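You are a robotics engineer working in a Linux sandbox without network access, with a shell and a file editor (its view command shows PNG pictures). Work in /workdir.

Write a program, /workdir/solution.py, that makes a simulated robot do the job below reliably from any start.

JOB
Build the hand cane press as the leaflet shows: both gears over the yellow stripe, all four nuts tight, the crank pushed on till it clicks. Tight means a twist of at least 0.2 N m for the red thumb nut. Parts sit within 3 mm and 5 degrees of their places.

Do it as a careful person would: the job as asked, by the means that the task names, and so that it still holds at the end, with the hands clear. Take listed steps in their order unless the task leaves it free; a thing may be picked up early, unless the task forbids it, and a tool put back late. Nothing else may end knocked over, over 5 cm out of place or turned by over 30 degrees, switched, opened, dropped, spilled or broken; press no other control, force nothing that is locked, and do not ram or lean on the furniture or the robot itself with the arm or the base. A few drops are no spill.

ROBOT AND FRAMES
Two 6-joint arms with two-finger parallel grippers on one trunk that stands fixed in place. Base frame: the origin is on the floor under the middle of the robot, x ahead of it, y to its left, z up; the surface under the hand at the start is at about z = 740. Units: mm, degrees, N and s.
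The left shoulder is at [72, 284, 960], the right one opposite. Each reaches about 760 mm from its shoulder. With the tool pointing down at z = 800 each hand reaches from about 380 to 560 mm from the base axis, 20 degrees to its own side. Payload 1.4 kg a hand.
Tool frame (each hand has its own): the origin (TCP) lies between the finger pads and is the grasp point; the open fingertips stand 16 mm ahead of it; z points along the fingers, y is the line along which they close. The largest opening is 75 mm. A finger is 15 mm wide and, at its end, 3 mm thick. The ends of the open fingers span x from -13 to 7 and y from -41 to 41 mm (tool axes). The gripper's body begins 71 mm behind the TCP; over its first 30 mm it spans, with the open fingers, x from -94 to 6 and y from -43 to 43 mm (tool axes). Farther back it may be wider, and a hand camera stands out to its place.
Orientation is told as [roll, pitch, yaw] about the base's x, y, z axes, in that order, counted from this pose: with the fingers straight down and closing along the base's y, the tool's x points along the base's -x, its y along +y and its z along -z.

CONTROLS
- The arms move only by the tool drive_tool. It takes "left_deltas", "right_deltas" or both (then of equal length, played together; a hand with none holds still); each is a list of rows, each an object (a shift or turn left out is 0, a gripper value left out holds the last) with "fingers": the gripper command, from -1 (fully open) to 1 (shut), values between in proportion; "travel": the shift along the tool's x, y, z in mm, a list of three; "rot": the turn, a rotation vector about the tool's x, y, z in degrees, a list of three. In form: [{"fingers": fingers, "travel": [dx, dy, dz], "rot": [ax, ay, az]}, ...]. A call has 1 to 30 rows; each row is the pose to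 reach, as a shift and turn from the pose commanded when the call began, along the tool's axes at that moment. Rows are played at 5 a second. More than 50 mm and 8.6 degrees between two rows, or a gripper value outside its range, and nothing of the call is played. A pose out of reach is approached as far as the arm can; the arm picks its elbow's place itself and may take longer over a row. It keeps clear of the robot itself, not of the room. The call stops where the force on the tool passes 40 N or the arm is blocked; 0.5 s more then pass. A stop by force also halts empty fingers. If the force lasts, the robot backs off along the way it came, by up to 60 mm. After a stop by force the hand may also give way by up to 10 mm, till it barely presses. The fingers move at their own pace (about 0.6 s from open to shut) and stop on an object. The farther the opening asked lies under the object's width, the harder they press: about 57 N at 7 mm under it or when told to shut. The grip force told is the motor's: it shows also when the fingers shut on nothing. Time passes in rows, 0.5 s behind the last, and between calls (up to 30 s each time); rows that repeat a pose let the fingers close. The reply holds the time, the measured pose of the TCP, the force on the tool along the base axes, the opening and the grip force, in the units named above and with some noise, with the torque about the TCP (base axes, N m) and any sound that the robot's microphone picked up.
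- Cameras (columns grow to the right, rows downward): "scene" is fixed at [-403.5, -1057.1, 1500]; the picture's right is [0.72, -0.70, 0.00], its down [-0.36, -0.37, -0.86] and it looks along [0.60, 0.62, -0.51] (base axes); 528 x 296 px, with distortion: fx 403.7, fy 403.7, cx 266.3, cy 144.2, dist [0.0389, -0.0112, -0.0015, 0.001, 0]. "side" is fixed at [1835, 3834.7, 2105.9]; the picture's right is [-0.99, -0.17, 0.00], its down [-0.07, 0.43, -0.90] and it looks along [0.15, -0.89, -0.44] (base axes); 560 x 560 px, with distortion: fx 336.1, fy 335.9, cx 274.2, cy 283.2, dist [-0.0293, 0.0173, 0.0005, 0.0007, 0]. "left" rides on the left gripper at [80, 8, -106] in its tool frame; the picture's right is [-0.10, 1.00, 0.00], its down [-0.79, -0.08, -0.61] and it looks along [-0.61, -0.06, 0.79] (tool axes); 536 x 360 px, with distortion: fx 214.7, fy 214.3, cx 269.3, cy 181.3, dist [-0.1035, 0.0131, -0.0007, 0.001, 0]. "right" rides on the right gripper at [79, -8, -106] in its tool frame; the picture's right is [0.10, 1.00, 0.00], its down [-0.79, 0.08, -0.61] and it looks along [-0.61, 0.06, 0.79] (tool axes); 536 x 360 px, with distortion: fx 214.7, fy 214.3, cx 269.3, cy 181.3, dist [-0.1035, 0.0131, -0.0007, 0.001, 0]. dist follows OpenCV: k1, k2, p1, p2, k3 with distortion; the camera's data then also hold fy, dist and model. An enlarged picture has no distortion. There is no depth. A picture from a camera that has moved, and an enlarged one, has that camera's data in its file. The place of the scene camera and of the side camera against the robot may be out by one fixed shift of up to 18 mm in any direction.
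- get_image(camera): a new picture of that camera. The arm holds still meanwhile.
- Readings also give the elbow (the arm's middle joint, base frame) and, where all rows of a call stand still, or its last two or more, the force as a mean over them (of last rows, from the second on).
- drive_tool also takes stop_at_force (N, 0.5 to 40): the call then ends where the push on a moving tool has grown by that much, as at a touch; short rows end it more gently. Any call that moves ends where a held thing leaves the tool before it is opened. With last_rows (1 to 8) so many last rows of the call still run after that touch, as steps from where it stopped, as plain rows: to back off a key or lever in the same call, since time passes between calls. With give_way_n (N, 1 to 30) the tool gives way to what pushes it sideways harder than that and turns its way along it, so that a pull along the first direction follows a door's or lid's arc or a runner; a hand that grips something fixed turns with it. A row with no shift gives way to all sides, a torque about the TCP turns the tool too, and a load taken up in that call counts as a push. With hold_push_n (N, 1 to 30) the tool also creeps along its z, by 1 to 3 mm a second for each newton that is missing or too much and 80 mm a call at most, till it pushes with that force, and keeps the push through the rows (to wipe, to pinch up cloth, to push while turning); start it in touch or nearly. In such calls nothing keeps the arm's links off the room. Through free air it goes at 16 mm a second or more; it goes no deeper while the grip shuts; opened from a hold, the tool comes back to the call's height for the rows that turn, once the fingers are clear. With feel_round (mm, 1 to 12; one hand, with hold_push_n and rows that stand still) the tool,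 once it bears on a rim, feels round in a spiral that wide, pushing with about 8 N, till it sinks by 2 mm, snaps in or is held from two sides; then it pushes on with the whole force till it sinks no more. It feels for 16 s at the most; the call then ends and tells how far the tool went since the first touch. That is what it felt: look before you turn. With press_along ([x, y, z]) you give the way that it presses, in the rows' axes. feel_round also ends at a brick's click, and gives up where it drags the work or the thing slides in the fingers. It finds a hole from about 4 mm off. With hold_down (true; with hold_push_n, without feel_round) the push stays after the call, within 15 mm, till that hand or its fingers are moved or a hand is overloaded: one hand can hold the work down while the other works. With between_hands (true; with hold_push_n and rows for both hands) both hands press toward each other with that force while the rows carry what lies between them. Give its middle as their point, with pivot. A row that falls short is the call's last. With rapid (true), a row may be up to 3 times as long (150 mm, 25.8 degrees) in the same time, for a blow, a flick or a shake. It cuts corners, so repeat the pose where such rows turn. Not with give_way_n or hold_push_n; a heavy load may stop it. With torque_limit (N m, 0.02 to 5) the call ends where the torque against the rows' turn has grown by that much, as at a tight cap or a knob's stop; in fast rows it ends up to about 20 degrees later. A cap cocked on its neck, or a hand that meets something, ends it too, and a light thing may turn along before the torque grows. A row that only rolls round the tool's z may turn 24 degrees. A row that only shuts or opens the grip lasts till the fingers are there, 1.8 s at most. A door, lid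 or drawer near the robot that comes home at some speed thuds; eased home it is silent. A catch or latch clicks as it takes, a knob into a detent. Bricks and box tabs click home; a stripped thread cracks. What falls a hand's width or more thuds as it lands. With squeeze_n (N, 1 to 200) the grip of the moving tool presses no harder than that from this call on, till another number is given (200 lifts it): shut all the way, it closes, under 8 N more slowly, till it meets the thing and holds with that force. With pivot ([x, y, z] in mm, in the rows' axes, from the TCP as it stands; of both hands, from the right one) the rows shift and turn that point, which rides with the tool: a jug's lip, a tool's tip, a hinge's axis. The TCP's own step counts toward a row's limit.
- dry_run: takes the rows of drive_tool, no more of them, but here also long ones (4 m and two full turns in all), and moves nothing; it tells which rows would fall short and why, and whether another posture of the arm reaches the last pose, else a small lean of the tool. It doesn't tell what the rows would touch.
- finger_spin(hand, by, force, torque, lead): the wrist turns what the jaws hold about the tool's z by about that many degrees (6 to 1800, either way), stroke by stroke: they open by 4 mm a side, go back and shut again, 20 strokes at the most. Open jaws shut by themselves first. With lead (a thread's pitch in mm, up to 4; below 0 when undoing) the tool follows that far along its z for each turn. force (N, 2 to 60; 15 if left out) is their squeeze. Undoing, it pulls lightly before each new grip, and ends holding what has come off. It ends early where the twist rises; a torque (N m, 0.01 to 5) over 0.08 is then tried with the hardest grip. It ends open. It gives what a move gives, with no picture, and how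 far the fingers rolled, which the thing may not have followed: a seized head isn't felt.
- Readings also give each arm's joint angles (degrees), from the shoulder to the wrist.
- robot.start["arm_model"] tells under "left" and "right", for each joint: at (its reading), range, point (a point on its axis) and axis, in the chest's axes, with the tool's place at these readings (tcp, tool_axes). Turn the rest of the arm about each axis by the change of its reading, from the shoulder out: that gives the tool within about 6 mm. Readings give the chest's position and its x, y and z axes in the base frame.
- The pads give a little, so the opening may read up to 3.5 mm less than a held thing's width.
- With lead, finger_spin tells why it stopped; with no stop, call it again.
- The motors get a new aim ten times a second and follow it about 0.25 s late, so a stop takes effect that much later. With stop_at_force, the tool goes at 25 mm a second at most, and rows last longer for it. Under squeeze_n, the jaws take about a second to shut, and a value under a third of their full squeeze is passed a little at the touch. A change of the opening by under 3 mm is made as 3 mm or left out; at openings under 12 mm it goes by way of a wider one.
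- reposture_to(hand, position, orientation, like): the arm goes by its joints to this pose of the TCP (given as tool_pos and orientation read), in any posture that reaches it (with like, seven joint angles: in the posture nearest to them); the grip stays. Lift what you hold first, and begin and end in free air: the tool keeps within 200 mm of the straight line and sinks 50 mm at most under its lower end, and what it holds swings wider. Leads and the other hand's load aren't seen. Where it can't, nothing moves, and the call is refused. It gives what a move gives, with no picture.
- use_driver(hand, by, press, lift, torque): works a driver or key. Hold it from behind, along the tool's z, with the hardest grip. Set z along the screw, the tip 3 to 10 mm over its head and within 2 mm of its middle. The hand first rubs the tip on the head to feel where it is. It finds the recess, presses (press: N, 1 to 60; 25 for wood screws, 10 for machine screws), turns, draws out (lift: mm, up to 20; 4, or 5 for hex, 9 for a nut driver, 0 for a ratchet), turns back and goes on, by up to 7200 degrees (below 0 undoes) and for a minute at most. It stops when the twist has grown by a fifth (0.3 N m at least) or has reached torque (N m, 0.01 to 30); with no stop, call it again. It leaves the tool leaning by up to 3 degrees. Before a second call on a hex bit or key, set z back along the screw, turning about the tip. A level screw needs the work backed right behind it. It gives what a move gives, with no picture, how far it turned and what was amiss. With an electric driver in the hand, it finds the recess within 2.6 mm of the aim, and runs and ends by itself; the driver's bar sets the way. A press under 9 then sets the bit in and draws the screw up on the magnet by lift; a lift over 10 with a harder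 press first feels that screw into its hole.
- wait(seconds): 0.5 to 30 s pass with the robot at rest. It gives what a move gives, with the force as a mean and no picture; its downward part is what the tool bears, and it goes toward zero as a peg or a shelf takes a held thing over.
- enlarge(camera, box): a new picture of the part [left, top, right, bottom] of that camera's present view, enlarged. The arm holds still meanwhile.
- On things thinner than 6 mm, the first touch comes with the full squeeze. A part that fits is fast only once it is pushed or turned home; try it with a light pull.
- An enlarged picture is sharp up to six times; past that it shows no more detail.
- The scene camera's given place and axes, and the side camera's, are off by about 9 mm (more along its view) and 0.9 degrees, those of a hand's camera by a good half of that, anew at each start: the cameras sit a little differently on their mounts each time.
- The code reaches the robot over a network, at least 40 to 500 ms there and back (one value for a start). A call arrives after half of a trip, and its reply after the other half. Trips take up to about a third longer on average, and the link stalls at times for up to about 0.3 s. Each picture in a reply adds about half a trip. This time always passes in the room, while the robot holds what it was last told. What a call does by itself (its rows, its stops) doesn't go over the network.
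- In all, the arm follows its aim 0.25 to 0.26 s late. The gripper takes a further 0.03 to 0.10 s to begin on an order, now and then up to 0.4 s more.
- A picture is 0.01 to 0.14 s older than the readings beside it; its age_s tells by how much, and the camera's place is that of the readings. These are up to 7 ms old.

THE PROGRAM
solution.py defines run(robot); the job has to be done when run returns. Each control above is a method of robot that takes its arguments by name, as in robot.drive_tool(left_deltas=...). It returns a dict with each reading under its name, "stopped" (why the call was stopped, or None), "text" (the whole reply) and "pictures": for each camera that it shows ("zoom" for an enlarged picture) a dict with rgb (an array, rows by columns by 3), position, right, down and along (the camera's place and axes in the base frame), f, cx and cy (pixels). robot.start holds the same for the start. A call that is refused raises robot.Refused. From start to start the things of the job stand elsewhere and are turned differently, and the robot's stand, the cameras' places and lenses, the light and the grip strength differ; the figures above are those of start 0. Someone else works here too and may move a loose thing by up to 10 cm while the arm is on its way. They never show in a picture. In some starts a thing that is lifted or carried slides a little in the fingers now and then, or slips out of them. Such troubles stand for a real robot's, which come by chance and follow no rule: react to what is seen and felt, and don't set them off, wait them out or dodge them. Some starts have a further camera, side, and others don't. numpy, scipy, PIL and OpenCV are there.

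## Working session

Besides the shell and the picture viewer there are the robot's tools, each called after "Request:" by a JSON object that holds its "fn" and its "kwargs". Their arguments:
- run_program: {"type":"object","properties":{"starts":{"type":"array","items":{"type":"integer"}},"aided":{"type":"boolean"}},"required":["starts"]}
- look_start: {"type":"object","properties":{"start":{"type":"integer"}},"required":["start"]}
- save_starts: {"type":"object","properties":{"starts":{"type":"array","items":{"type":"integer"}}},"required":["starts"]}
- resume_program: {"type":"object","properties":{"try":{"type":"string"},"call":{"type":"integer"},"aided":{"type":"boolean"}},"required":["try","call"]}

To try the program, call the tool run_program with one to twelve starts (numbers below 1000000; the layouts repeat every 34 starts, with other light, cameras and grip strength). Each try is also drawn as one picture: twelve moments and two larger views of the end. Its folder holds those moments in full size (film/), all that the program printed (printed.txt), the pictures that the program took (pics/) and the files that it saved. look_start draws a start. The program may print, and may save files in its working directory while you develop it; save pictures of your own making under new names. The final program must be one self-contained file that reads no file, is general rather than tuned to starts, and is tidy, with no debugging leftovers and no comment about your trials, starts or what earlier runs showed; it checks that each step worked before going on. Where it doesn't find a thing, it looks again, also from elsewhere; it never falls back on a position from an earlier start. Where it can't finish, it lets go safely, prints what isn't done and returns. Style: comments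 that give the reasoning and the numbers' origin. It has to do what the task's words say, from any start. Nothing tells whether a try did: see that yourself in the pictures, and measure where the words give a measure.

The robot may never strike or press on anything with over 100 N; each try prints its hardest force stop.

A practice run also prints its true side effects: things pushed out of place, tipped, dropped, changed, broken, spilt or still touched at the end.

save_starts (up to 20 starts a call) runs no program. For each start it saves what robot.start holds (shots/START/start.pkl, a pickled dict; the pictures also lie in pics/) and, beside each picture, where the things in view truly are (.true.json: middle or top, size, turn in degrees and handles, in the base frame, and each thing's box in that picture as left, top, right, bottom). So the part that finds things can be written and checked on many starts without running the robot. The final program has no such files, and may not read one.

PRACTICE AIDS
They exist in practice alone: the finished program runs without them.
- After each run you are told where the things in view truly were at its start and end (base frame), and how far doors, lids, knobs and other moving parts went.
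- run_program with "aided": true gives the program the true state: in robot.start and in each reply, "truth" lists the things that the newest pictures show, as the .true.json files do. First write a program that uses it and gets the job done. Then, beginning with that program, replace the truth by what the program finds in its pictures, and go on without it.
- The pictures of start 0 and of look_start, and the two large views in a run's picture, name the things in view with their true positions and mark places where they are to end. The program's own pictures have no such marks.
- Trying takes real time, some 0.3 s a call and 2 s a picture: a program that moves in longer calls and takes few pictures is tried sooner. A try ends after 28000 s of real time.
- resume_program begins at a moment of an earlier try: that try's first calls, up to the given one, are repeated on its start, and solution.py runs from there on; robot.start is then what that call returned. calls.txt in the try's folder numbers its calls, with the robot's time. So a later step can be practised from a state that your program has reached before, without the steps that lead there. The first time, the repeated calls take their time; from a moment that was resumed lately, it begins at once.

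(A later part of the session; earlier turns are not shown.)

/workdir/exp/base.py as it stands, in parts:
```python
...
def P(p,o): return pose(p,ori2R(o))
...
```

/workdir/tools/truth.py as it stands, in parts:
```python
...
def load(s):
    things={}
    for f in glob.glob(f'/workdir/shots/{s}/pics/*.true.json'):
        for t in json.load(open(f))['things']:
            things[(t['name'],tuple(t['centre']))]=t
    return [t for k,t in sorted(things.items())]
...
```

Request:
{"fn": "run_program", "kwargs": {"starts": [1,11], "aided": true}}

```text
start 1: the program ran to its end; ended at 202 s after 206 calls; force stops 0; side effects: none; picture: runs/009_start1/film.png
truly, at the start (base frame, mm): short-shafted roller middle [599.0, 307.0, 780.0], turned -110.0 degrees; hand press frame middle [613.0, 40.0, 831.0], turned -90.0 degrees; long-shafted roller middle [690.0, 313.0, 780.0], turned -113.0 degrees; juice pan middle [420.0, 380.0, 761.0], turned 0.0 degrees; pulp strainer middle [536.0, 214.0, 758.0], turned -78.0 degrees; feed plate middle [447.0, 267.0, 760.0], turned -78.0 degrees; brass bearing block middle [467.0, -116.0, 762.0], turned 163.0 degrees; white spacer block middle [530.0, -131.0, 775.0], turned -8.0 degrees; black top block middle [431.0, -130.0, 761.0], turned -90.0 degrees; clamp bridge middle [664.0, -130.0, 755.0], turned -90.0 degrees; brass bearing block middle [525.0, -271.0, 762.0], turned 9.0 degrees; white spacer block middle [570.0, -401.0, 753.0], turned 157.0 degrees; black top block middle [415.0, -189.0, 761.0], turned 50.0 degrees; clamp bridge middle [613.0, -211.0, 755.0], turned -4.0 degrees; red thumb nut middle [407.0, -278.0, 756.0], turned -156.0 degrees; red thumb nut middle [489.0, -267.0,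 756.0], turned -90.0 degrees
truly, at the end (base frame, mm): short-shafted roller middle [599.0, 307.0, 780.0], turned -110.0 degrees; hand press frame middle [613.0, 40.0, 831.0], turned -90.0 degrees; long-shafted roller middle [690.0, 313.0, 780.0], turned -113.0 degrees; juice pan middle [420.0, 380.0, 761.0], turned 0.0 degrees; pulp strainer middle [536.0, 214.0, 758.0], turned -78.0 degrees; feed plate middle [447.0, 267.0, 760.0], turned -78.0 degrees; brass bearing block middle [467.0, -116.0, 762.0], turned 163.0 degrees; white spacer block middle [530.0, -131.0, 775.0], turned -8.0 degrees; black top block middle [431.0, -130.0, 761.0], turned -90.0 degrees; clamp bridge middle [664.0, -130.0, 755.0], turned -90.0 degrees; brass bearing block middle [525.0, -271.0, 762.0], turned 9.0 degrees; white spacer block middle [570.0, -401.0, 753.0], turned 157.0 degrees; black top block middle [415.0, -189.0, 761.0], turned 50.0 degrees; clamp bridge middle [613.0, -211.0, 755.0], turned -4.0 degrees; red thumb nut middle [407.0, -278.0, 756.0], turned -156.0 degrees; red thumb nut middle [489.0, -267.0, 756.0], turned -90.0 degrees
<class 'list'> 16
right d2 [-0.32  0.16 -1.11 -0.01  0.11 -0.    0.1  -0.09  0.07] [0.78 0.65 0.86 0.1  0.14 0.25 0.16 0.12 0.07]
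right d4 [-1.22 -0.02 -2.3   0.06 -0.02  0.41 -0.09  0.1   0.05] [0.91 0.64 1.68 0.09 0.24 0.46 0.38 0.14 0.13]
right d4b [-1.02  0.73 -3.11  0.1   0.26  0.12  0.16 -0.04  0.03] [0.9  0.26 0.87 0.07 0.16 0.21 0.15 0.18 0.1 ]
left d2 [ 0.23  0.13 -2.13  0.03  0.25  0.04 -0.05  0.03  0.05] [1.16 0.78 0.51 0.11 0.17 0.25 0.15 0.13 0.15]

start 11: the program ran to its end; ended at 208 s after 207 calls; force stops 0; side effects: none; picture: runs/009_start11/film.png
truly, at the start (base frame, mm): short-shafted roller middle [499.0, 457.0, 780.0], turned -112.0 degrees; hand press frame middle [497.0, 181.0, 831.0], turned -89.0 degrees; long-shafted roller middle [590.0, 463.0, 780.0], turned -114.0 degrees; juice pan middle [342.0, 529.0, 761.0], turned -177.0 degrees; pulp strainer middle [436.0, 364.0, 758.0], turned -78.0 degrees; feed plate middle [327.0, 424.0, 760.0], turned -170.0 degrees; brass bearing block middle [395.0, 28.0, 762.0], turned 38.0 degrees; white spacer block middle [481.0, 20.0, 775.0], turned -90.0 degrees; black top block middle [320.0, 51.0, 761.0], turned 171.0 degrees; clamp bridge middle [564.0, 20.0, 755.0], turned -90.0 degrees; brass bearing block middle [485.0, -186.0, 762.0], turned -87.0 degrees; white spacer block middle [548.0, -18.0, 775.0], turned -90.0 degrees; black top block middle [342.0, -34.0, 761.0], turned -134.0 degrees; clamp bridge middle [564.0, -55.0, 755.0], turned -90.0 degrees; red thumb nut middle [310.0, -121.0, 756.0], turned 156.0 degrees; red thumb nut middle [389.0, -117.0, 756.0], turned -90.0 degrees
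truly, at the end (base frame, mm): short-shafted roller middle [499.0, 457.0, 780.0], turned -112.0 degrees; hand press frame middle [497.0, 181.0, 831.0], turned -89.0 degrees; long-shafted roller middle [590.0, 463.0, 780.0], turned -114.0 degrees; juice pan middle [342.0, 529.0, 761.0], turned -177.0 degrees; pulp strainer middle [436.0, 364.0, 758.0], turned -78.0 degrees; feed plate middle [327.0, 424.0, 760.0], turned -170.0 degrees; brass bearing block middle [395.0, 28.0, 762.0], turned 38.0 degrees; white spacer block middle [481.0, 20.0, 775.0], turned -90.0 degrees; black top block middle [320.0, 51.0, 761.0], turned 171.0 degrees; clamp bridge middle [564.0, 20.0, 755.0], turned -90.0 degrees; brass bearing block middle [485.0, -186.0, 762.0], turned -87.0 degrees; white spacer block middle [548.0, -18.0, 775.0], turned -90.0 degrees; black top block middle [342.0, -34.0, 761.0], turned -134.0 degrees; clamp bridge middle [564.0, -55.0, 755.0], turned -90.0 degrees; red thumb nut middle [310.0, -121.0, 756.0], turned 156.0 degrees; red thumb nut middle [389.0, -117.0, 756.0], turned -90.0 degrees
<class 'list'> 16
right d2 [-0.47 -0.33 -1.22 -0.04  0.01  0.19 -0.04 -0.06 -0.08] [0.64 0.43 0.47 0.06 0.11 0.13 0.11 0.11 0.12]
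right d4 [-0.78 -0.03 -2.09 -0.01  0.12  0.14  0.09 -0.1  -0.06] [0.85 0.59 0.97 0.06 0.18 0.21 0.14 0.1  0.13]
right d4b [-0.93  0.55 -2.38  0.05  0.16  0.14  0.1  -0.14 -0.1 ] [1.16 0.99 1.1  0.12 0.28 0.37 0.21 0.11 0.06]
left d2 [ 0.32 -0.07 -1.81  0.03  0.23  0.01 -0.05  0.08 -0.04] [0.94 0.6  1.06 0.1  0.15 0.2  0.15 0.11 0.1 ]
```

```bash
cd /workdir; cat > tools/mont.py <<'E'
import cv2,numpy as np
def mont(ims,nx,path,scale=1,flip=True,labels=None):
    out=[]
    for k,i in enumerate(ims):
        i=i[::-1,::-1] if flip else i
        i=cv2.resize(np.ascontiguousarray(i[:,:,::-1]),(int(536*scale),int(360*scale)),interpolation=cv2.INTER_AREA if i.shape[1]>536*scale else cv2.INTER_CUBIC)
        cv2.putText(i,str(labels[k] if labels else k),(4,16),0,0.5,(0,255,255),1); out.append(i)
    while len(out)%nx: out.append(out[0]*0)
    cv2.imwrite(path,np.vstack([np.hstack(out[j:j+nx]) for j in range(0,len(out),nx)]))
E
python3 - <<'E'
import sys,pickle; sys.path.insert(0,'/workdir/tools')
from mont import *
L=pickle.load(open('/workdir/runs/009_start11/shots.pkl','rb'))
idx=[i for i,s in enumerate(L) if s['tag']=='frame'][::3][:9]
mont([L[i]['pic']['rgb'] for i in idx],3,'/workdir/view/a.png',labels=idx)
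print([ (L[i]['pic']['rgb'].shape,L[i]['pic']['f']) for i in idx])
E
```

```text
[((357, 536, 3), 395.3), ((357, 536, 3), 440.1), ((357, 536, 3), 376.6), ((357, 536, 3), 428.6), ((357, 536, 3), 423.7), ((357, 536, 3), 393.4), ((357, 536, 3), 387.1), ((357, 536, 3), 340.5), ((357, 536, 3), 418.7)]
```

View /workdir/view/a.png

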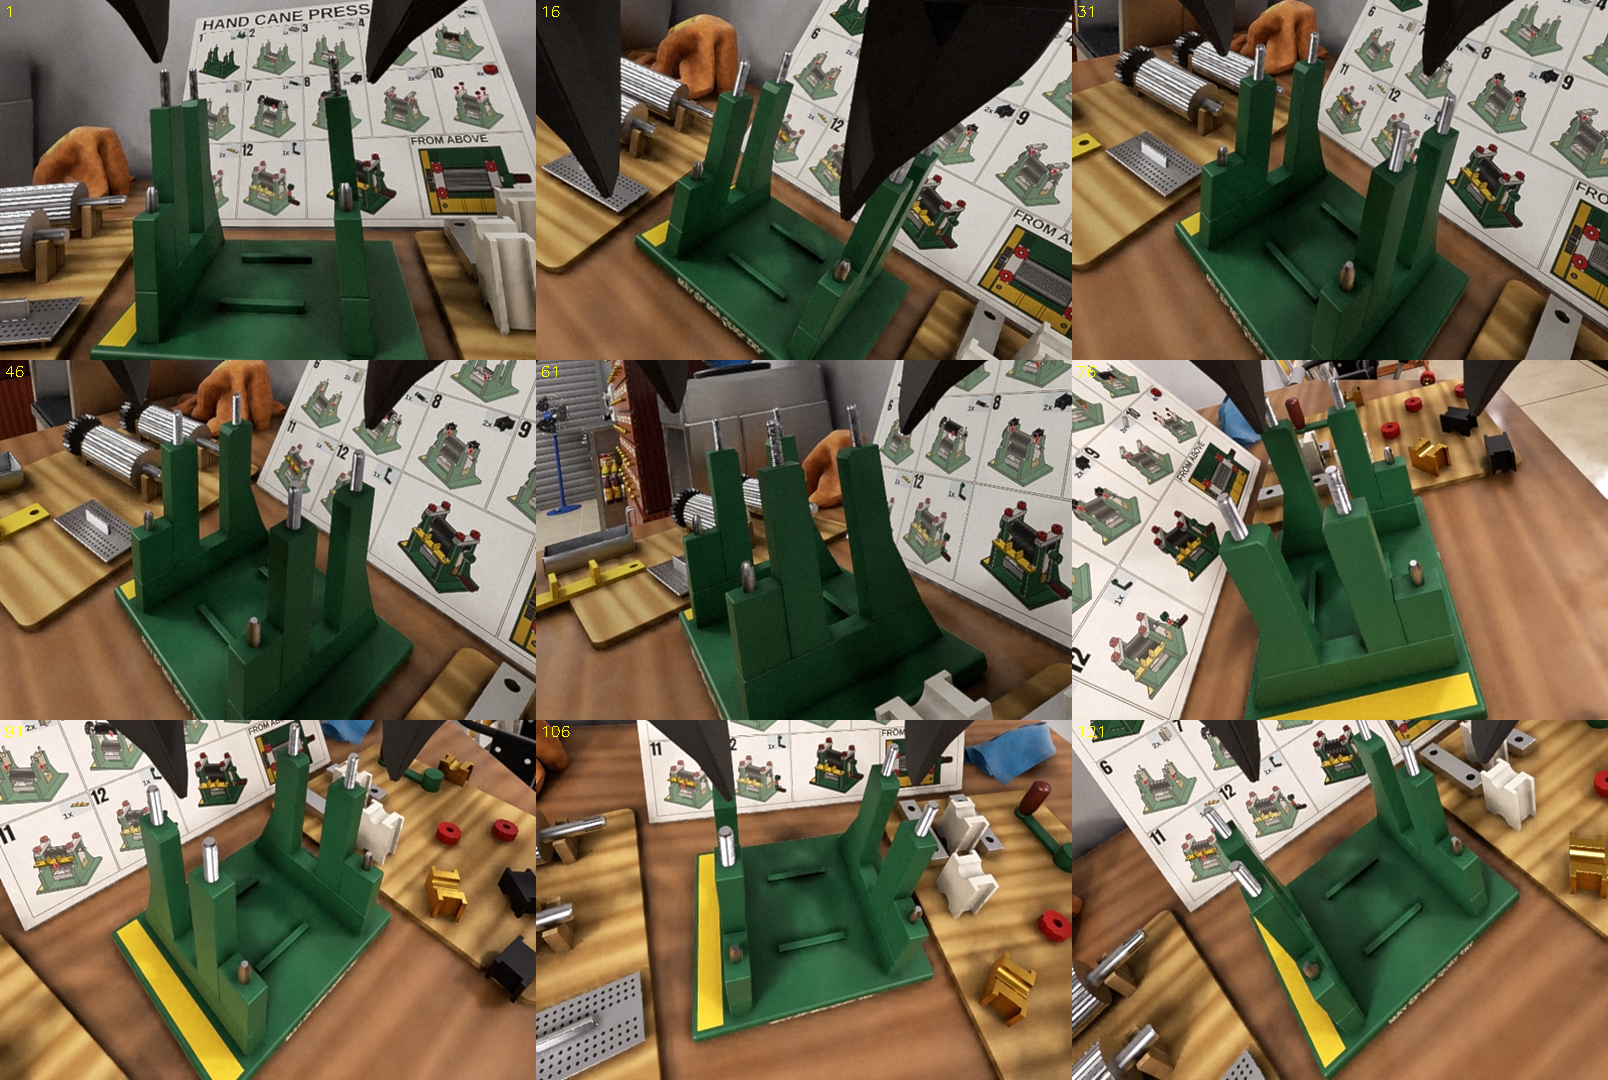

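```bash
cd /workdir; cat > src/00_head.py <<'E'
import itertools

import cv2
import numpy as np
from scipy.spatial import ConvexHull
from scipy.spatial.transform import Rotation

cv2.setNumThreads(1)

E
cat > src/10_geom.py <<'E'
# ----------------------------------------------------------------------------
# Rigid motions: 4 x 4 matrices, in mm and degrees
# ----------------------------------------------------------------------------
UP = np.array([0.0, 0.0, 1.0])


def pose(place=(0, 0, 0), axes=None):
    T = np.eye(4)
    T[:3, 3] = place
    if axes is not None:
        T[:3, :3] = axes
    return T


def rot(axis, degrees):
    """Turn matrix about 'x', 'y' or 'z'; an array of angles gives a stack of them."""
    a = np.radians(degrees)
    k = 'xyz'.index(axis)
    i, j = (k + 1) % 3, (k + 2) % 3
    R = np.zeros(np.shape(a) + (3, 3))
    R[..., k, k] = 1
    R[..., i, i] = R[..., j, j] = np.cos(a)
    R[..., j, i] = np.sin(a)
    R[..., i, j] = -np.sin(a)
    return R


def turn(axis, degrees):
    return pose(axes=rot(axis, degrees))


def shift(x=0.0, y=0.0, z=0.0):
    return pose((x, y, z))


def from_rotvec(w):
    return cv2.Rodrigues(np.radians(np.asarray(w, float)))[0]


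def rotvec(R):
    return Rotation.from_matrix(R).as_rotvec(degrees=True)


def inv(T):
    R = T[:3, :3].T
    return pose(-R @ T[:3, 3], R)


def apply(T, points):
    return np.asarray(points) @ T[:3, :3].T + T[:3, 3]


def norm(v, axis=-1):
    return np.sqrt(np.sum(np.square(v), axis=axis))


def unit(v):
    return v / np.maximum(norm(v), 1e-9)[..., None]


def nudge(T, step):
    """T shifted by step[:3] and turned about its own origin by step[3:], both in outer axes."""
    return pose(T[:3, 3] + step[:3], from_rotvec(step[3:]) @ T[:3, :3])


def gap(A, B):
    """The step that nudges A on to B."""
    return np.r_[B[:3, 3] - A[:3, 3], rotvec(B[:3, :3] @ A[:3, :3].T)]


def line(A, B, mm, degrees):
    """Poses from after A up to B, at most mm and degrees apart."""
    step = gap(A, B)
    n = int(max(1, np.ceil(norm(step[:3]) / mm), np.ceil(norm(step[3:]) / degrees)))
    return [nudge(A, step * k / n) for k in range(1, n + 1)]


def angle(a, b):
    return np.degrees(np.arccos(np.clip(np.sum(unit(a) * unit(b), axis=-1), -1, 1)))


def least_turn(a, b):
    """The smallest turn that takes direction a to direction b."""
    return from_rotvec(unit(np.cross(a, b)) * angle(a, b))


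E
cat > src/20_shape.py <<'E'
# ----------------------------------------------------------------------------
# Solid models: unions of convex pieces, with their edges and surface sampled
# ----------------------------------------------------------------------------
def box(x, y, z):
    return np.array(list(itertools.product(x, y, z)), float)


def prism(axis, span, outline):
    """A convex outline in the two other coordinates, drawn out along an axis."""
    k = 'xyz'.index(axis)
    return np.vstack([np.insert(np.array(outline, float), k, s, axis=1) for s in span])


def circle(radius, middle=(0, 0), sides=20):
    a = np.arange(sides) * 2 * np.pi / sides
    return radius * np.c_[np.cos(a), np.sin(a)] + middle


def lathe(axis, profile, middle=(0, 0), sides=20):
    """A convex body of revolution; profile lists (place along the axis, radius)."""
    return np.vstack([prism(axis, [s], circle(r, middle, sides)) for s, r in profile])


def mirrored(pieces, axis):
    flip = np.where(np.arange(3) == 'xyz'.index(axis), -1, 1)
    return list(pieces) + [p * flip for p in pieces]


class Shape:
    """pieces: corner arrays of convex solids. marks: (closed outline, normal) drawn on a face.

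    pitch is the distance between the sample points on edges; the surface gets one per 2 pitches.
    """

    def __init__(self, pieces, marks=(), pitch=2.0):
        self.corners = np.vstack(list(pieces) + [m for m, _ in marks])
        self.middle = (self.corners.min(0) + self.corners.max(0)) / 2
        self.radius = norm(self.corners - self.middle).max()
        planes, edges, faces, first = [], [], [], 0
        for piece in pieces:
            hull = ConvexHull(piece)
            n = hull.equations[:, :3]
            planes.append(np.unique(hull.equations.round(5) + 0.0, axis=0))
            faces += [(piece[s], m) for s, m in zip(hull.simplices, n)]
            for i, (simplex, beside) in enumerate(zip(hull.simplices, hull.neighbors)):
                for k, j in enumerate(beside):
                    if j > i and n[i] @ n[j] < 0.9995:
                        edges.append([*(np.delete(simplex, k) + first), *n[i], *n[j]])
            first += len(piece)
        self.planes = np.vstack(planes).astype(np.float32)
        self.firsts = np.cumsum([0] + [len(p) for p in planes[:-1]])
        for outline, n in marks:
            edges += [[first + i, first + (i + 1) % len(outline), *n, *n] for i in range(len(outline))]
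            first += len(outline)
        self._sample_edges(np.array(edges), pitch)
        self._sample_surface(faces, 2 * pitch)

    def _sample_edges(self, edges, pitch):
        ends = edges[:, :2].astype(int)
        count = np.maximum(1, np.round(norm(np.diff(self.corners[ends], axis=1)[:, 0]) / pitch)).astype(int)
        which = np.repeat(np.arange(len(edges)), count)
        part = np.concatenate([(np.arange(n) + 0.5) / n for n in count])[:, None]
        a, b = self.corners[ends[which, 0]], self.corners[ends[which, 1]]
        p, n1, n2 = a + part * (b - a), edges[which, 2:5], edges[which, 5:8]
        # Where two pieces join, an edge of one is no edge of the whole: there is matter beside it.
        out, side = unit(n1 + n2), unit(n1 - n2)
        free = np.ones(len(p), bool)
        for probe in (out, n1 + 0.6 * side, n2 - 0.6 * side):
            free &= self.distance(p + 0.3 * probe) > 0.02
        self.ends, self.part = ends[which][free], part[free]
        self.points, self.tangents, self.n1, self.n2 = p[free], unit(b - a)[free], n1[free], n2[free]
        bend = np.sum(self.n1 * self.n2, axis=1)
        # Facets of a round face meet at under 32 degrees and show only as its outline.
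        self.sharp = (bend < 0.85) | (bend > 0.9999)

    def _sample_surface(self, faces, pitch):
        corners, normals = np.array([f for f, _ in faces]), np.array([n for _, n in faces])
        area = norm(np.cross(corners[:, 1] - corners[:, 0], corners[:, 2] - corners[:, 0])) / 2
        n = int(area.sum() / pitch ** 2) + 1
        which = np.searchsorted(np.cumsum(area), (np.arange(n) + 0.5) * area.sum() / n)
        weights = np.random.default_rng(0).dirichlet([1, 1, 1], n)
        p = np.einsum('nk,nkj->nj', weights, corners[which])
        outer = self.distance(p + 0.3 * normals[which]) > 0.02
        self.skin, self.skin_normals = p[outer], normals[which][outer]

    def distance(self, points):
        """How far points are from the solid (negative inside); errs on the near side at corners."""
        d = np.asarray(points, np.float32) @ self.planes[:, :3].T + self.planes[:, 3]
        return np.maximum.reduceat(d, self.firsts, axis=-1).min(-1)

    def hides(self, points, eye, grown):
        """For each point, whether the solid, grown by so many mm, lies between it and the eye."""
        ray = points - eye
        along = np.clip(ray @ (self.middle - eye) / np.sum(ray * ray, axis=1), 0, 1)
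        near = norm(eye + along[:, None] * ray - self.middle) < self.radius + abs(grown)
        hidden = np.zeros(len(points), bool)
        if near.any():
            at_point = points[near].astype(np.float32) @ self.planes[:, :3].T + (self.planes[:, 3] - grown)
            at_eye = (self.planes[:, :3] @ eye + self.planes[:, 3] - grown).astype(np.float32)
            with np.errstate(divide='ignore', invalid='ignore'):
                t = at_point / (at_point - at_eye)
            enter = np.where(at_point > 0, np.where(at_eye > 0, 2, t), 0)
            leave = np.where((at_eye > 0) & (at_point <= 0), t, 1)
            hidden[near] = (np.maximum.reduceat(enter, self.firsts, axis=1)
                            < np.minimum.reduceat(leave, self.firsts, axis=1)).any(1)
        return hidden

    def seen_edges(self, eye, most=None):
        """Edge samples that an eye (in the shape's axes) sees, and which of them are outline."""
        view = unit(eye - self.points)
        f1, f2 = np.sum(view * self.n1, axis=1), np.sum(view * self.n2, axis=1)
        outline = (f1 > 0) != (f2 > 0)
        seen = np.flatnonzero(outline | (self.sharp & (f1 > 0.12) & (f2 > 0.12)))
        if most and len(seen) > 2 * most:
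            seen = seen[np.linspace(0, len(seen) - 1, 2 * most).astype(int)]
        seen = seen[~self.hides(self.points[seen], eye, -0.05)]
        return seen, outline[seen]

    def seen_skin(self, eye, most):
        seen = np.flatnonzero(np.sum(unit(eye - self.skin) * self.skin_normals, axis=1) > 0.2)
        if len(seen) > most:
            seen = seen[np.linspace(0, len(seen) - 1, most).astype(int)]
        return seen[~self.hides(self.skin[seen], eye, -0.05)]


E
cat > tools/dev.py <<'E'
import sys,pickle,glob,time
sys.path.insert(0,'/workdir/tools')
from mont import mont
def load_src(upto='99'):
    g={}
    for f in sorted(glob.glob('/workdir/src/*.py')):
        if f.split('/')[-1][:2]<=upto: exec(compile(open(f).read(),f,'exec'),g)
    return g
E
cat > /tmp/fr.py <<'E'
FP=dict(bh=12,cx=64,ct=8,wy0=-72,wy1=68,wz=36,py0=16,py1=44,pz=157,ch=4,pierz=82,piny=-58,pinz=98,pinr=3.5,gz=95,gy=60,sy=31,sr=4,rx=25,ry0=30,ry1=35,rz=16,yx0=-94,yx1=-78,yy=74)
def frame_pieces(p):
    x=(p['cx']-p['ct'],p['cx']+p['ct'])
    post=prism('x',x,[(p['py0'],p['wz']),(p['py1'],p['wz']),(p['py1'],p['pz']),(p['py0']+p['ch'],p['pz']),(p['py0'],p['pz']-p['ch'])])
    stud=lathe('z',[(p['pz'],p['sr']),(181,p['sr']),(182,p['sr']-1)],(p['cx'],p['sy']),16)
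    cheek=mirrored([post,stud],'y')+[prism('x',x,[(p['wy0'],p['bh']),(p['wy1'],p['bh']),(p['gy'],p['wz']),(p['wy0'],p['wz'])]),
       box(x,(p['wy0'],-p['py1']),(p['wz'],p['pierz'])),prism('x',x,[(p['py1'],p['wz']),(p['gy'],p['wz']),(p['py1'],p['gz'])]),
       lathe('z',[(p['pierz'],p['pinr']),(p['pinz']-4,p['pinr']),(p['pinz'],p['pinr']-2)],(p['cx'],p['piny']),16)]
    rails=mirrored([box((-p['rx'],p['rx']),(p['ry0'],p['ry1']),(p['bh'],p['rz']))],'y')
    stripe=np.array([(p['yx0'],-p['yy'],p['bh']),(p['yx1'],-p['yy'],p['bh']),(p['yx1'],p['yy'],p['bh']),(p['yx0'],p['yy'],p['bh'])],float)
    return mirrored(cheek,'x')+rails+[box((-100,100),(-80,80),(0,p['bh']))],[(stripe,UP)]
E
cat > /tmp/a.py <<'E'
sys_=__import__('sys'); sys_.path.insert(0,'/workdir/tools')
from dev import *
globals().update(load_src('20')); exec(open('/tmp/fr.py').read())
t=time.time(); S=Shape(*frame_pieces(FP)); print(time.time()-t,len(S.points),len(S.planes),len(S.skin))
L=pickle.load(open('/workdir/runs/009_start11/shots.pkl','rb'))
F=pose([497,181,740],rot('z',-89))
ims=[]
idx=[i for i,s in enumerate(L) if s['tag']=='frame'][::3][:9]
for i in idx:
    p=L[i]['pic']; C=pose(p['position'],np.array([p['right'],p['down'],p['along']]).T)
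    t=time.time();k,o=S.seen_edges(apply(inv(F),C[:3,3])); print(time.time()-t,len(k))
    X=apply(inv(C)@F,S.points[k]); u=X[:,:2]/X[:,2:]*p['f']+[p['cx'],p['cy']]
    im=p['rgb'].copy()
    for a,b in u.round().astype(int): cv2.circle(im,(a,b),0,(255,0,255))
    ims.append(im)
mont(ims,3,'/workdir/view/a.png',labels=idx)
E
python3 /tmp/a.py
```

```text
0.05165433883666992 3716 284 8771
0.006052970886230469 1397
0.0044515132904052734 1681
0.004805326461791992 1858
0.004580497741699219 1809
0.004254579544067383 1584
0.004004001617431641 1702
0.004751920700073242 1942
0.004158735275268555 1722
0.004122495651245117 1640
```

View /workdir/view/a.png

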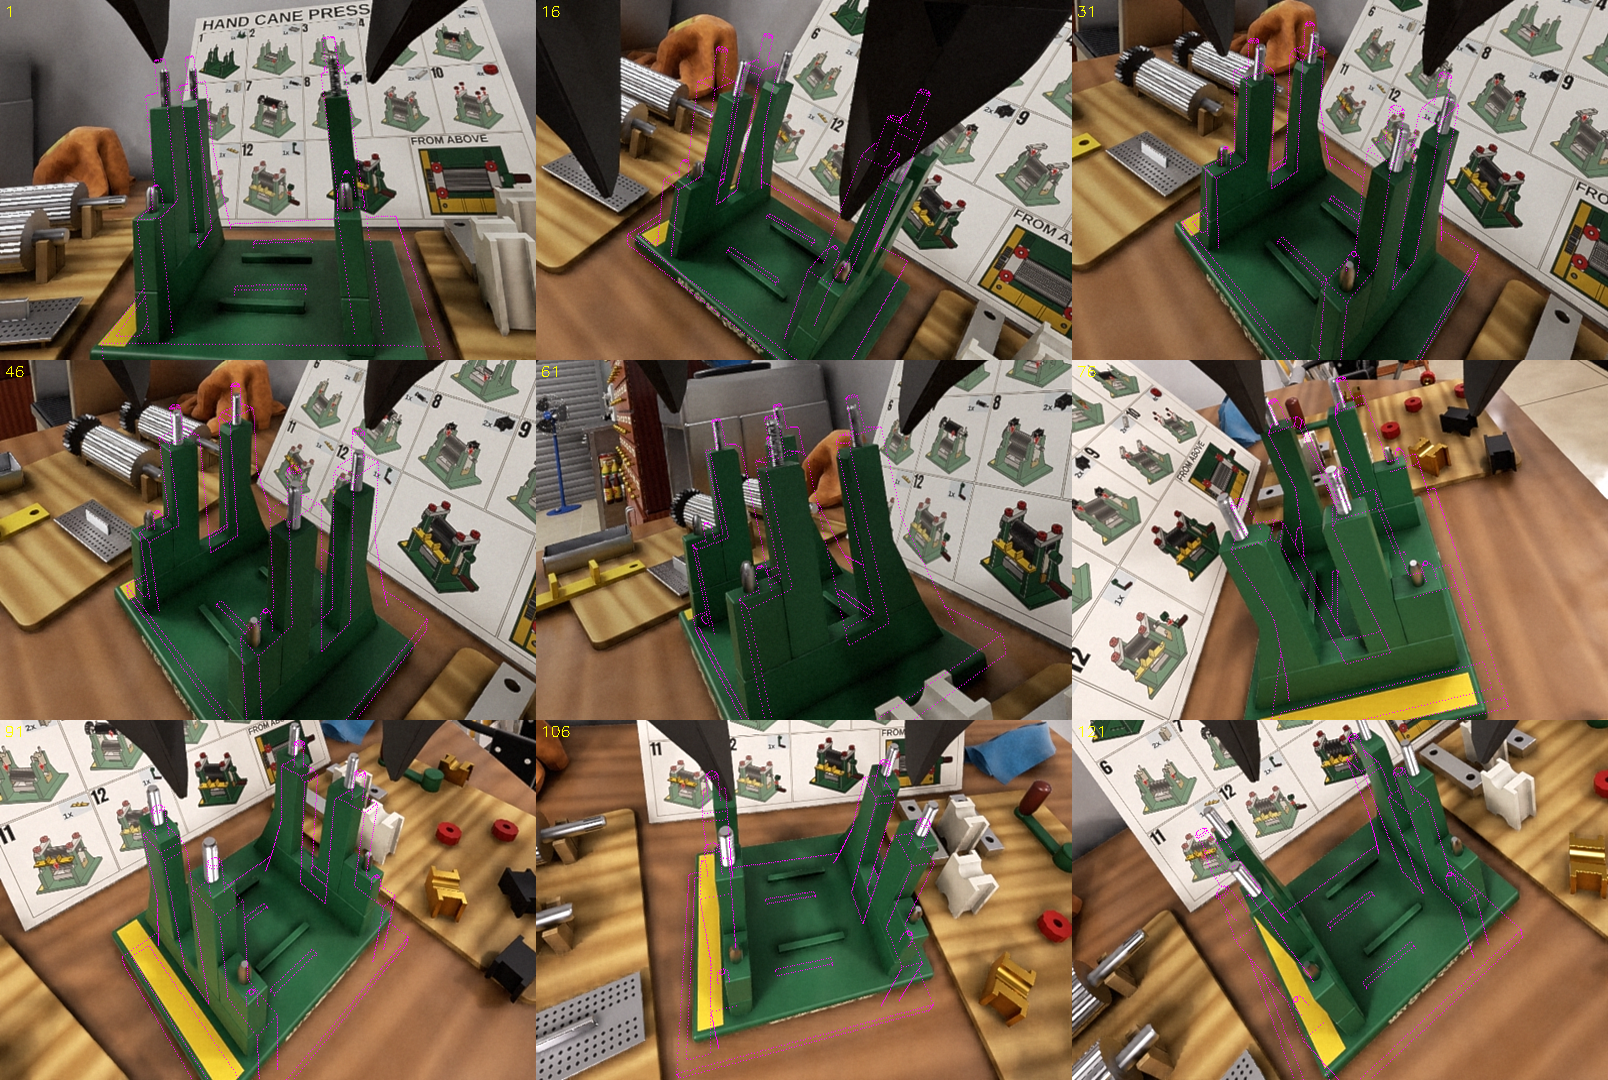

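```bash
cd /workdir; cat > /tmp/vis.py <<'E'
class Picture:
    """An enlarged (so undistorted) picture; camera is its best known pose in the base frame."""

    def __init__(self, data, camera):
        self.camera, self.f, self.middle = camera, data['f'], np.array([data['cx'], data['cy']])
        self.rgb = cv2.GaussianBlur(data['rgb'].astype(np.float32), (0, 0), 0.9)
        self.size = np.array(self.rgb.shape[1::-1])
        tone = np.log(self.rgb + 25)
        self.gx = cv2.Sobel(tone, cv2.CV_32F, 1, 0, ksize=3, scale=1 / 8)
        self.gy = cv2.Sobel(tone, cv2.CV_32F, 0, 1, ksize=3, scale=1 / 8)
        self.maps = {}

    def project(self, points):
        X = (points - self.camera[:3, 3]) @ self.camera[:3, :3]
        depth = np.maximum(X[..., 2], 1.0)
        return X[..., :2] / depth[..., None] * self.f + self.middle, depth

    def inside(self, u, margin=2):
        return np.all((u >= margin) & (u <= self.size - 1 - margin), axis=-1)

    def colour(self, name):
        if name not in self.maps:
            r,g,b=(self.rgb+6).transpose(2,0,1)
            self.maps[name]=np.clip((np.minimum(g/r,g/b*1.1)-1.1)/0.2,0,1).astype(np.float32)
        return self.maps[name]

    def ridges(self):
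        if 'ridges' not in self.maps:
            gx,gy=[cv2.resize(g,None,fx=.5,fy=.5,interpolation=cv2.INTER_AREA) for g in (self.gx,self.gy)]
            xx,xy,yy=(gx*gx).sum(2),(gx*gy).sum(2),(gy*gy).sum(2)
            out=[]
            for a in np.arange(8)*np.pi/8:
                c,s=np.cos(a),np.sin(a)
                along=np.sqrt(np.maximum(c*c*xx+2*c*s*xy+s*s*yy,0)); across=np.sqrt(np.maximum(xx+yy-along**2,0))
                e=np.maximum(along-1.5*across,0); e=(e/(e+0.04)).astype(np.float32)
                out.append(cv2.GaussianBlur(cv2.dilate(e,np.ones((3,3))),(0,0),1.0))
            self.maps['ridges']=np.array(out)
        return self.maps['ridges']

def sample(image,u):
    u=u.astype(np.float32)
    return cv2.remap(image,u[...,0],u[...,1],cv2.INTER_LINEAR,borderMode=cv2.BORDER_REPLICATE)

def edges_in(pic,S,T,most=600,others=()):
    eye=pic.camera[:3,3]
    k,outline=S.seen_edges(apply(inv(T),eye),most)
    X=apply(T,S.points[k]); u,depth=pic.project(X)
    t=pic.project(X+0.1*S.tangents[k]@T[:3,:3].T)[0]-u
    keep=pic.inside(u)&(depth>20)&(norm(t)*depth/pic.f>0.025)
    for S2,T2,g in others:
        keep[keep]=~S2.hides(apply(inv(T2),X[keep]),apply(inv(T2),eye),g)
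    k,outline,X,u,depth,t=[a[keep] for a in (k,outline,X,u,depth,unit(t))]
    n=np.c_[t[:,1],-t[:,0]]
    out=pic.project(X+0.1*(S.n1[k]+S.n2[k])@T[:3,:3].T)[0]-u
    n*=np.where(np.sum(out*n,axis=1)<0,-1,1)[:,None]
    # pixels along the normal per mm of point movement
    R=pic.camera[:3,:3]; x=(u-pic.middle)/pic.f
    J=(np.c_[n,-np.sum(n*x,axis=1)]*(pic.f/depth)[:,None])@R.T
    return k,outline,X,u,n,J

def candidates(pic,u,n,reach,outline,colour,plain):
    s=np.arange(-reach-1,reach+2)
    grid=u[:,None]+s[None,:,None]*n[:,None]
    gx,gy=sample(pic.gx,grid),sample(pic.gy,grid)
    nx,ny=n[:,0,None,None].astype(np.float32),n[:,1,None,None].astype(np.float32)
    along,across=norm(gx*nx+gy*ny),norm(gx*ny-gy*nx)
    a,b,c=along[:,:-2],along[:,1:-1],along[:,2:]
    peak=(b>=a)&(b>c)
    offset=s[1:-1]+np.where(peak,0.5*(a-c)/np.minimum(a-2*b+c,-1e-6),0)
    e=np.maximum(b-1.2*across[:,1:-1]-0.004,0)*peak
    w=e/(e+0.04)
    if colour is not None:
        m=pic.colour(colour)
        inner=sample(m,grid[:,1:-1]-2.5*n[:,None]); outer=sample(m,grid[:,1:-1]+2.5*n[:,None])
        fit=np.where(outline[:,None],inner*(1-0.5*outer),np.minimum(inner,outer))
        w=w*np.where(plain[:,None],0.1+0.9*fit,1)
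    best=np.argsort(-w,axis=1)[:,:4]
    return np.take_along_axis(offset,best,1),np.take_along_axis(w,best,1)

def settle(J,offset,w,sigmas,H0,g0):
    step=np.zeros(J.shape[1])
    for sigma in sigmas:
        r=offset-(J@step)[:,None]
        p=w*np.exp(-0.5*(r/sigma)**2); tot=p.sum(1)
        weight=tot/(tot+0.1)/sigma**2*0.2; aim=(p*offset).sum(1)/(tot+1e-9)
        H=(J.T*weight)@J
        step=np.linalg.solve(H+H0,(J.T*weight)@aim+g0)
    return step,H,tot,aim,weight

def search(pic,S,T,reach,colour,plainf):
    k,outline,X,u,n,J=edges_in(pic,S,T,150)
    if len(k)<20: return 0,np.zeros(2)
    M=pic.ridges(); H,W=M.shape[1:]
    d=np.arange(-reach//2,reach//2+1); dx,dy=[a.ravel() for a in np.meshgrid(d,d)]
    b=np.round(np.arctan2(n[:,1],n[:,0])/(np.pi/8)).astype(int)%8
    def gather(m,b,u):
        x=np.clip(np.round(u[:,0]/2-.25).astype(int)[:,None]+dx,0,W-1); y=np.clip(np.round(u[:,1]/2-.25).astype(int)[:,None]+dy,0,H-1)
        return m.ravel()[(b[:,None]*H+y)*W+x]
    sc=gather(M,b,u).mean(0)
    if colour:
        m=cv2.resize(pic.colour(colour),(W,H),interpolation=cv2.INTER_AREA); o=outline&plainf[k]
        sc=sc+0.5*(gather(m,b[o]*0,u[o]-4*n[o])-0.5*gather(m,b[o]*0,u[o]+4*n[o])).mean(0)
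    i=sc.argmax()
    return sc[i],2.0*np.array([dx[i],dy[i]])

def refine(pic,S,T,colour,plainf,sig=(20,5),reaches=(14,8,5,3),others=()):
    T0=T; H0=np.diag(1/np.repeat(sig,3)**2.)
    for reach in reaches:
        k,outline,X,u,n,J=edges_in(pic,S,T,600,others)
        if len(k)<20: return T,0,None
        off,w=candidates(pic,u,n,reach,outline,colour,plainf[k])
        J6=np.c_[J,np.radians(np.cross(X-T[:3,3],J))]
        step,H,tot,aim,weight=settle(J6,off,w,np.geomspace(reach/2,max(reach/5,0.8),4),H0,H0@gap(T,T0))
        T=nudge(T,step)
    return T,np.mean(tot/(tot+0.1)),(k,J,J6,aim-J6@step,weight,H)

def overlay(pic,S,T,im=None,col=(255,0,255),sc=1):
    if im is None: im=cv2.resize(np.clip(pic.rgb,0,255).astype(np.uint8),None,fx=sc,fy=sc,interpolation=cv2.INTER_CUBIC)
    u=edges_in(pic,S,T,None)[3]
    for a,b in ((u+.5)*sc-.5).round().astype(int): cv2.circle(im,(a,b),0,col)
    return im
def camT(p): return pose(p['position'],np.linalg.svd(np.array([p['right'],p['down'],p['along']]).T)[0]@np.linalg.svd(np.array([p['right'],p['down'],p['along']]).T)[2])
def swing(pic,T,d):
    u=pic.project(T[:3,3])[0]*0+pic.size/2; ray=lambda u: pic.camera[:3,:3]@np.r_[(u-pic.middle)/pic.f,1]
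    R=least_turn(ray(u),ray(u+d+1e-6)); e=pic.camera[:3,3]
    return pose(e)@pose(axes=R)@pose(-e)@T
def shapefit(build,P,free,views,colour,plain,iters=4,reaches=(6,4,3),prior=3.0,pitch=2.0,others=()):
    # views: list of [pics, T]
    for it in range(iters):
        S=Shape(*build(P),pitch=pitch); pl=plain(S.points)
        dC=[]
        for n in free:
            pc,mk=build({**P,n:P[n]+1e-3}); dC.append((np.vstack(list(pc)+[m for m,_ in mk])-S.corners)/1e-3)
        dC=np.array(dC); A=np.eye(len(free))/prior**2; b=np.zeros(len(free)); sc=[]
        for v in views:
            v[1],s,info=refine(v[0],S,v[1],colour,pl,reaches=reaches,others=v[2] if len(v)>2 else ()); sc.append(s)
            if info is None or s<0.4: continue
            k,J,J6,r,w,H=info
            dX=(dC[:,S.ends[k,0]]*(1-S.part[k])+dC[:,S.ends[k,1]]*S.part[k])@v[1][:3,:3].T
            Jp=(dX*J).sum(2).T; Hi=np.linalg.inv(H+np.eye(6)*1e-3); B=(Jp.T*w)@J6
            A+=(Jp.T*w)@Jp-B@Hi@B.T; b+=(Jp.T*w)@r-B@Hi@((J6.T*w)@r)
        d=np.linalg.solve(A,b)
        for n,x in zip(free,d): P[n]=P[n]+1.3*x
    sd=np.sqrt(np.diag(np.linalg.inv(A)))
    print(' '.join(f'{n}={P[n]:.2f}({s:.2f})' for n,s in zip(free,sd)),'| score',np.mean(sc).round(3))
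    return S,np.array(sc)
E
cat > /tmp/a.py <<'E'
sys_=__import__('sys'); sys_.path.insert(0,'/workdir/tools')
from dev import *
globals().update(load_src('20')); exec(open('/tmp/fr.py').read()); exec(open('/tmp/vis.py').read())
np.set_printoptions(precision=2,suppress=True,linewidth=200)
S=Shape(*frame_pieces(FP)); plain=lambda p:(p[:,2]<157)&~((p[:,0]<-75)&(p[:,0]>-98)&(abs(p[:,1])<78))&~((p[:,2]>83)&(p[:,1]<-50))
views=[];meta=[]
for run,F in (('009_start11',pose([497,181,740],rot('z',-89))),('009_start1',pose([613,40,740],rot('z',-90)))):
  L=pickle.load(open(f'/workdir/runs/{run}/shots.pkl','rb'))
  for i in [i for i,s in enumerate(L) if s['tag']=='frame']:
    pic=Picture(L[i]['pic'],camT(L[i]['pic']))
    sc,d=search(pic,S,F,50,'green',plain(S.points)); T=swing(pic,F,d)
    T,s,_=refine(pic,S,T,'green',plain(S.points),reaches=(16,14,10,8,5))
    views.append([pic,T]); meta.append((run,i))
free=[k for k in FP]
for rr in ((14,8),(8,5),(5,3)):
    S,sc=shapefit(frame_pieces,FP,free,views,'green',plain,reaches=rr,iters=4)
print(sc)
pickle.dump((FP,[v[1] for v in views],meta,sc),open('/tmp/frfit.pkl','wb'))
mont([overlay(v[0],S,v[1]) for v in views[::6][:9]],3,'/workdir/view/a.png')
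E
time python3 /tmp/a.py
```

```text
bh=11.65(0.09) cx=65.37(0.04) ct=7.71(0.03) wy0=-73.22(0.08) wy1=72.96(0.38) wz=41.75(0.17) py0=16.60(0.06) py1=42.51(0.07) pz=152.73(0.10) ch=4.20(0.14) pierz=85.40(0.12) piny=-59.70(0.13) pinz=99.84(0.17) pinr=3.95(0.07) gz=87.15(0.79) gy=58.50(0.26) sy=30.62(0.08) sr=3.47(0.04) rx=30.35(0.22) ry0=29.49(0.12) ry1=35.29(0.11) rz=15.00(0.11) yx0=-98.10(0.14) yx1=-78.69(0.11) yy=77.38(0.18) | score 0.751
bh=11.92(0.06) cx=65.33(0.03) ct=7.75(0.02) wy0=-72.95(0.05) wy1=72.68(0.24) wz=41.68(0.10) py0=16.64(0.04) py1=42.38(0.04) pz=152.55(0.06) ch=4.22(0.09) pierz=85.07(0.08) piny=-60.02(0.08) pinz=102.11(0.10) pinr=4.02(0.05) gz=87.53(0.52) gy=58.56(0.16) sy=30.53(0.05) sr=3.73(0.03) rx=30.80(0.17) ry0=28.35(0.08) ry1=34.83(0.07) rz=14.90(0.07) yx0=-97.78(0.07) yx1=-78.61(0.07) yy=76.77(0.12) | score 0.716
bh=11.73(0.05) cx=65.19(0.02) ct=7.76(0.01) wy0=-72.79(0.04) wy1=72.83(0.19) wz=41.53(0.09) py0=16.67(0.03) py1=42.31(0.04) pz=152.33(0.05) ch=4.27(0.08) pierz=84.89(0.07) piny=-59.83(0.06) pinz=102.05(0.08) pinr=4.03(0.04) gz=87.61(0.42) gy=58.61(0.13) sy=30.49(0.04) sr=3.78(0.02) rx=30.81(0.12) ry0=28.38(0.06) ry1=34.78(0.06) rz=14.88(0.06) yx0=-97.67(0.06) yx1=-78.49(0.06) yy=76.56(0.10) | score 0.683
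[0.71 0.67 0.67 0.64 0.68 0.7  0.73 0.73 0.72 0.72 0.68 0.63 0.62 0.62 0.69 0.65 0.69 0.68 0.69 0.67 0.68 0.69 0.71 0.67 0.69 0.68 0.67 0.68 0.71 0.68 0.69 0.69 0.69 0.68 0.69 0.72 0.71 0.72 0.7
 0.68 0.65 0.68 0.68 0.66 0.7  0.69 0.7  0.68 0.69 0.69 0.71 0.68 0.66 0.62 0.66 0.67]
real	0m12.105s
user	0m23.285s
sys	0m0.574s
```

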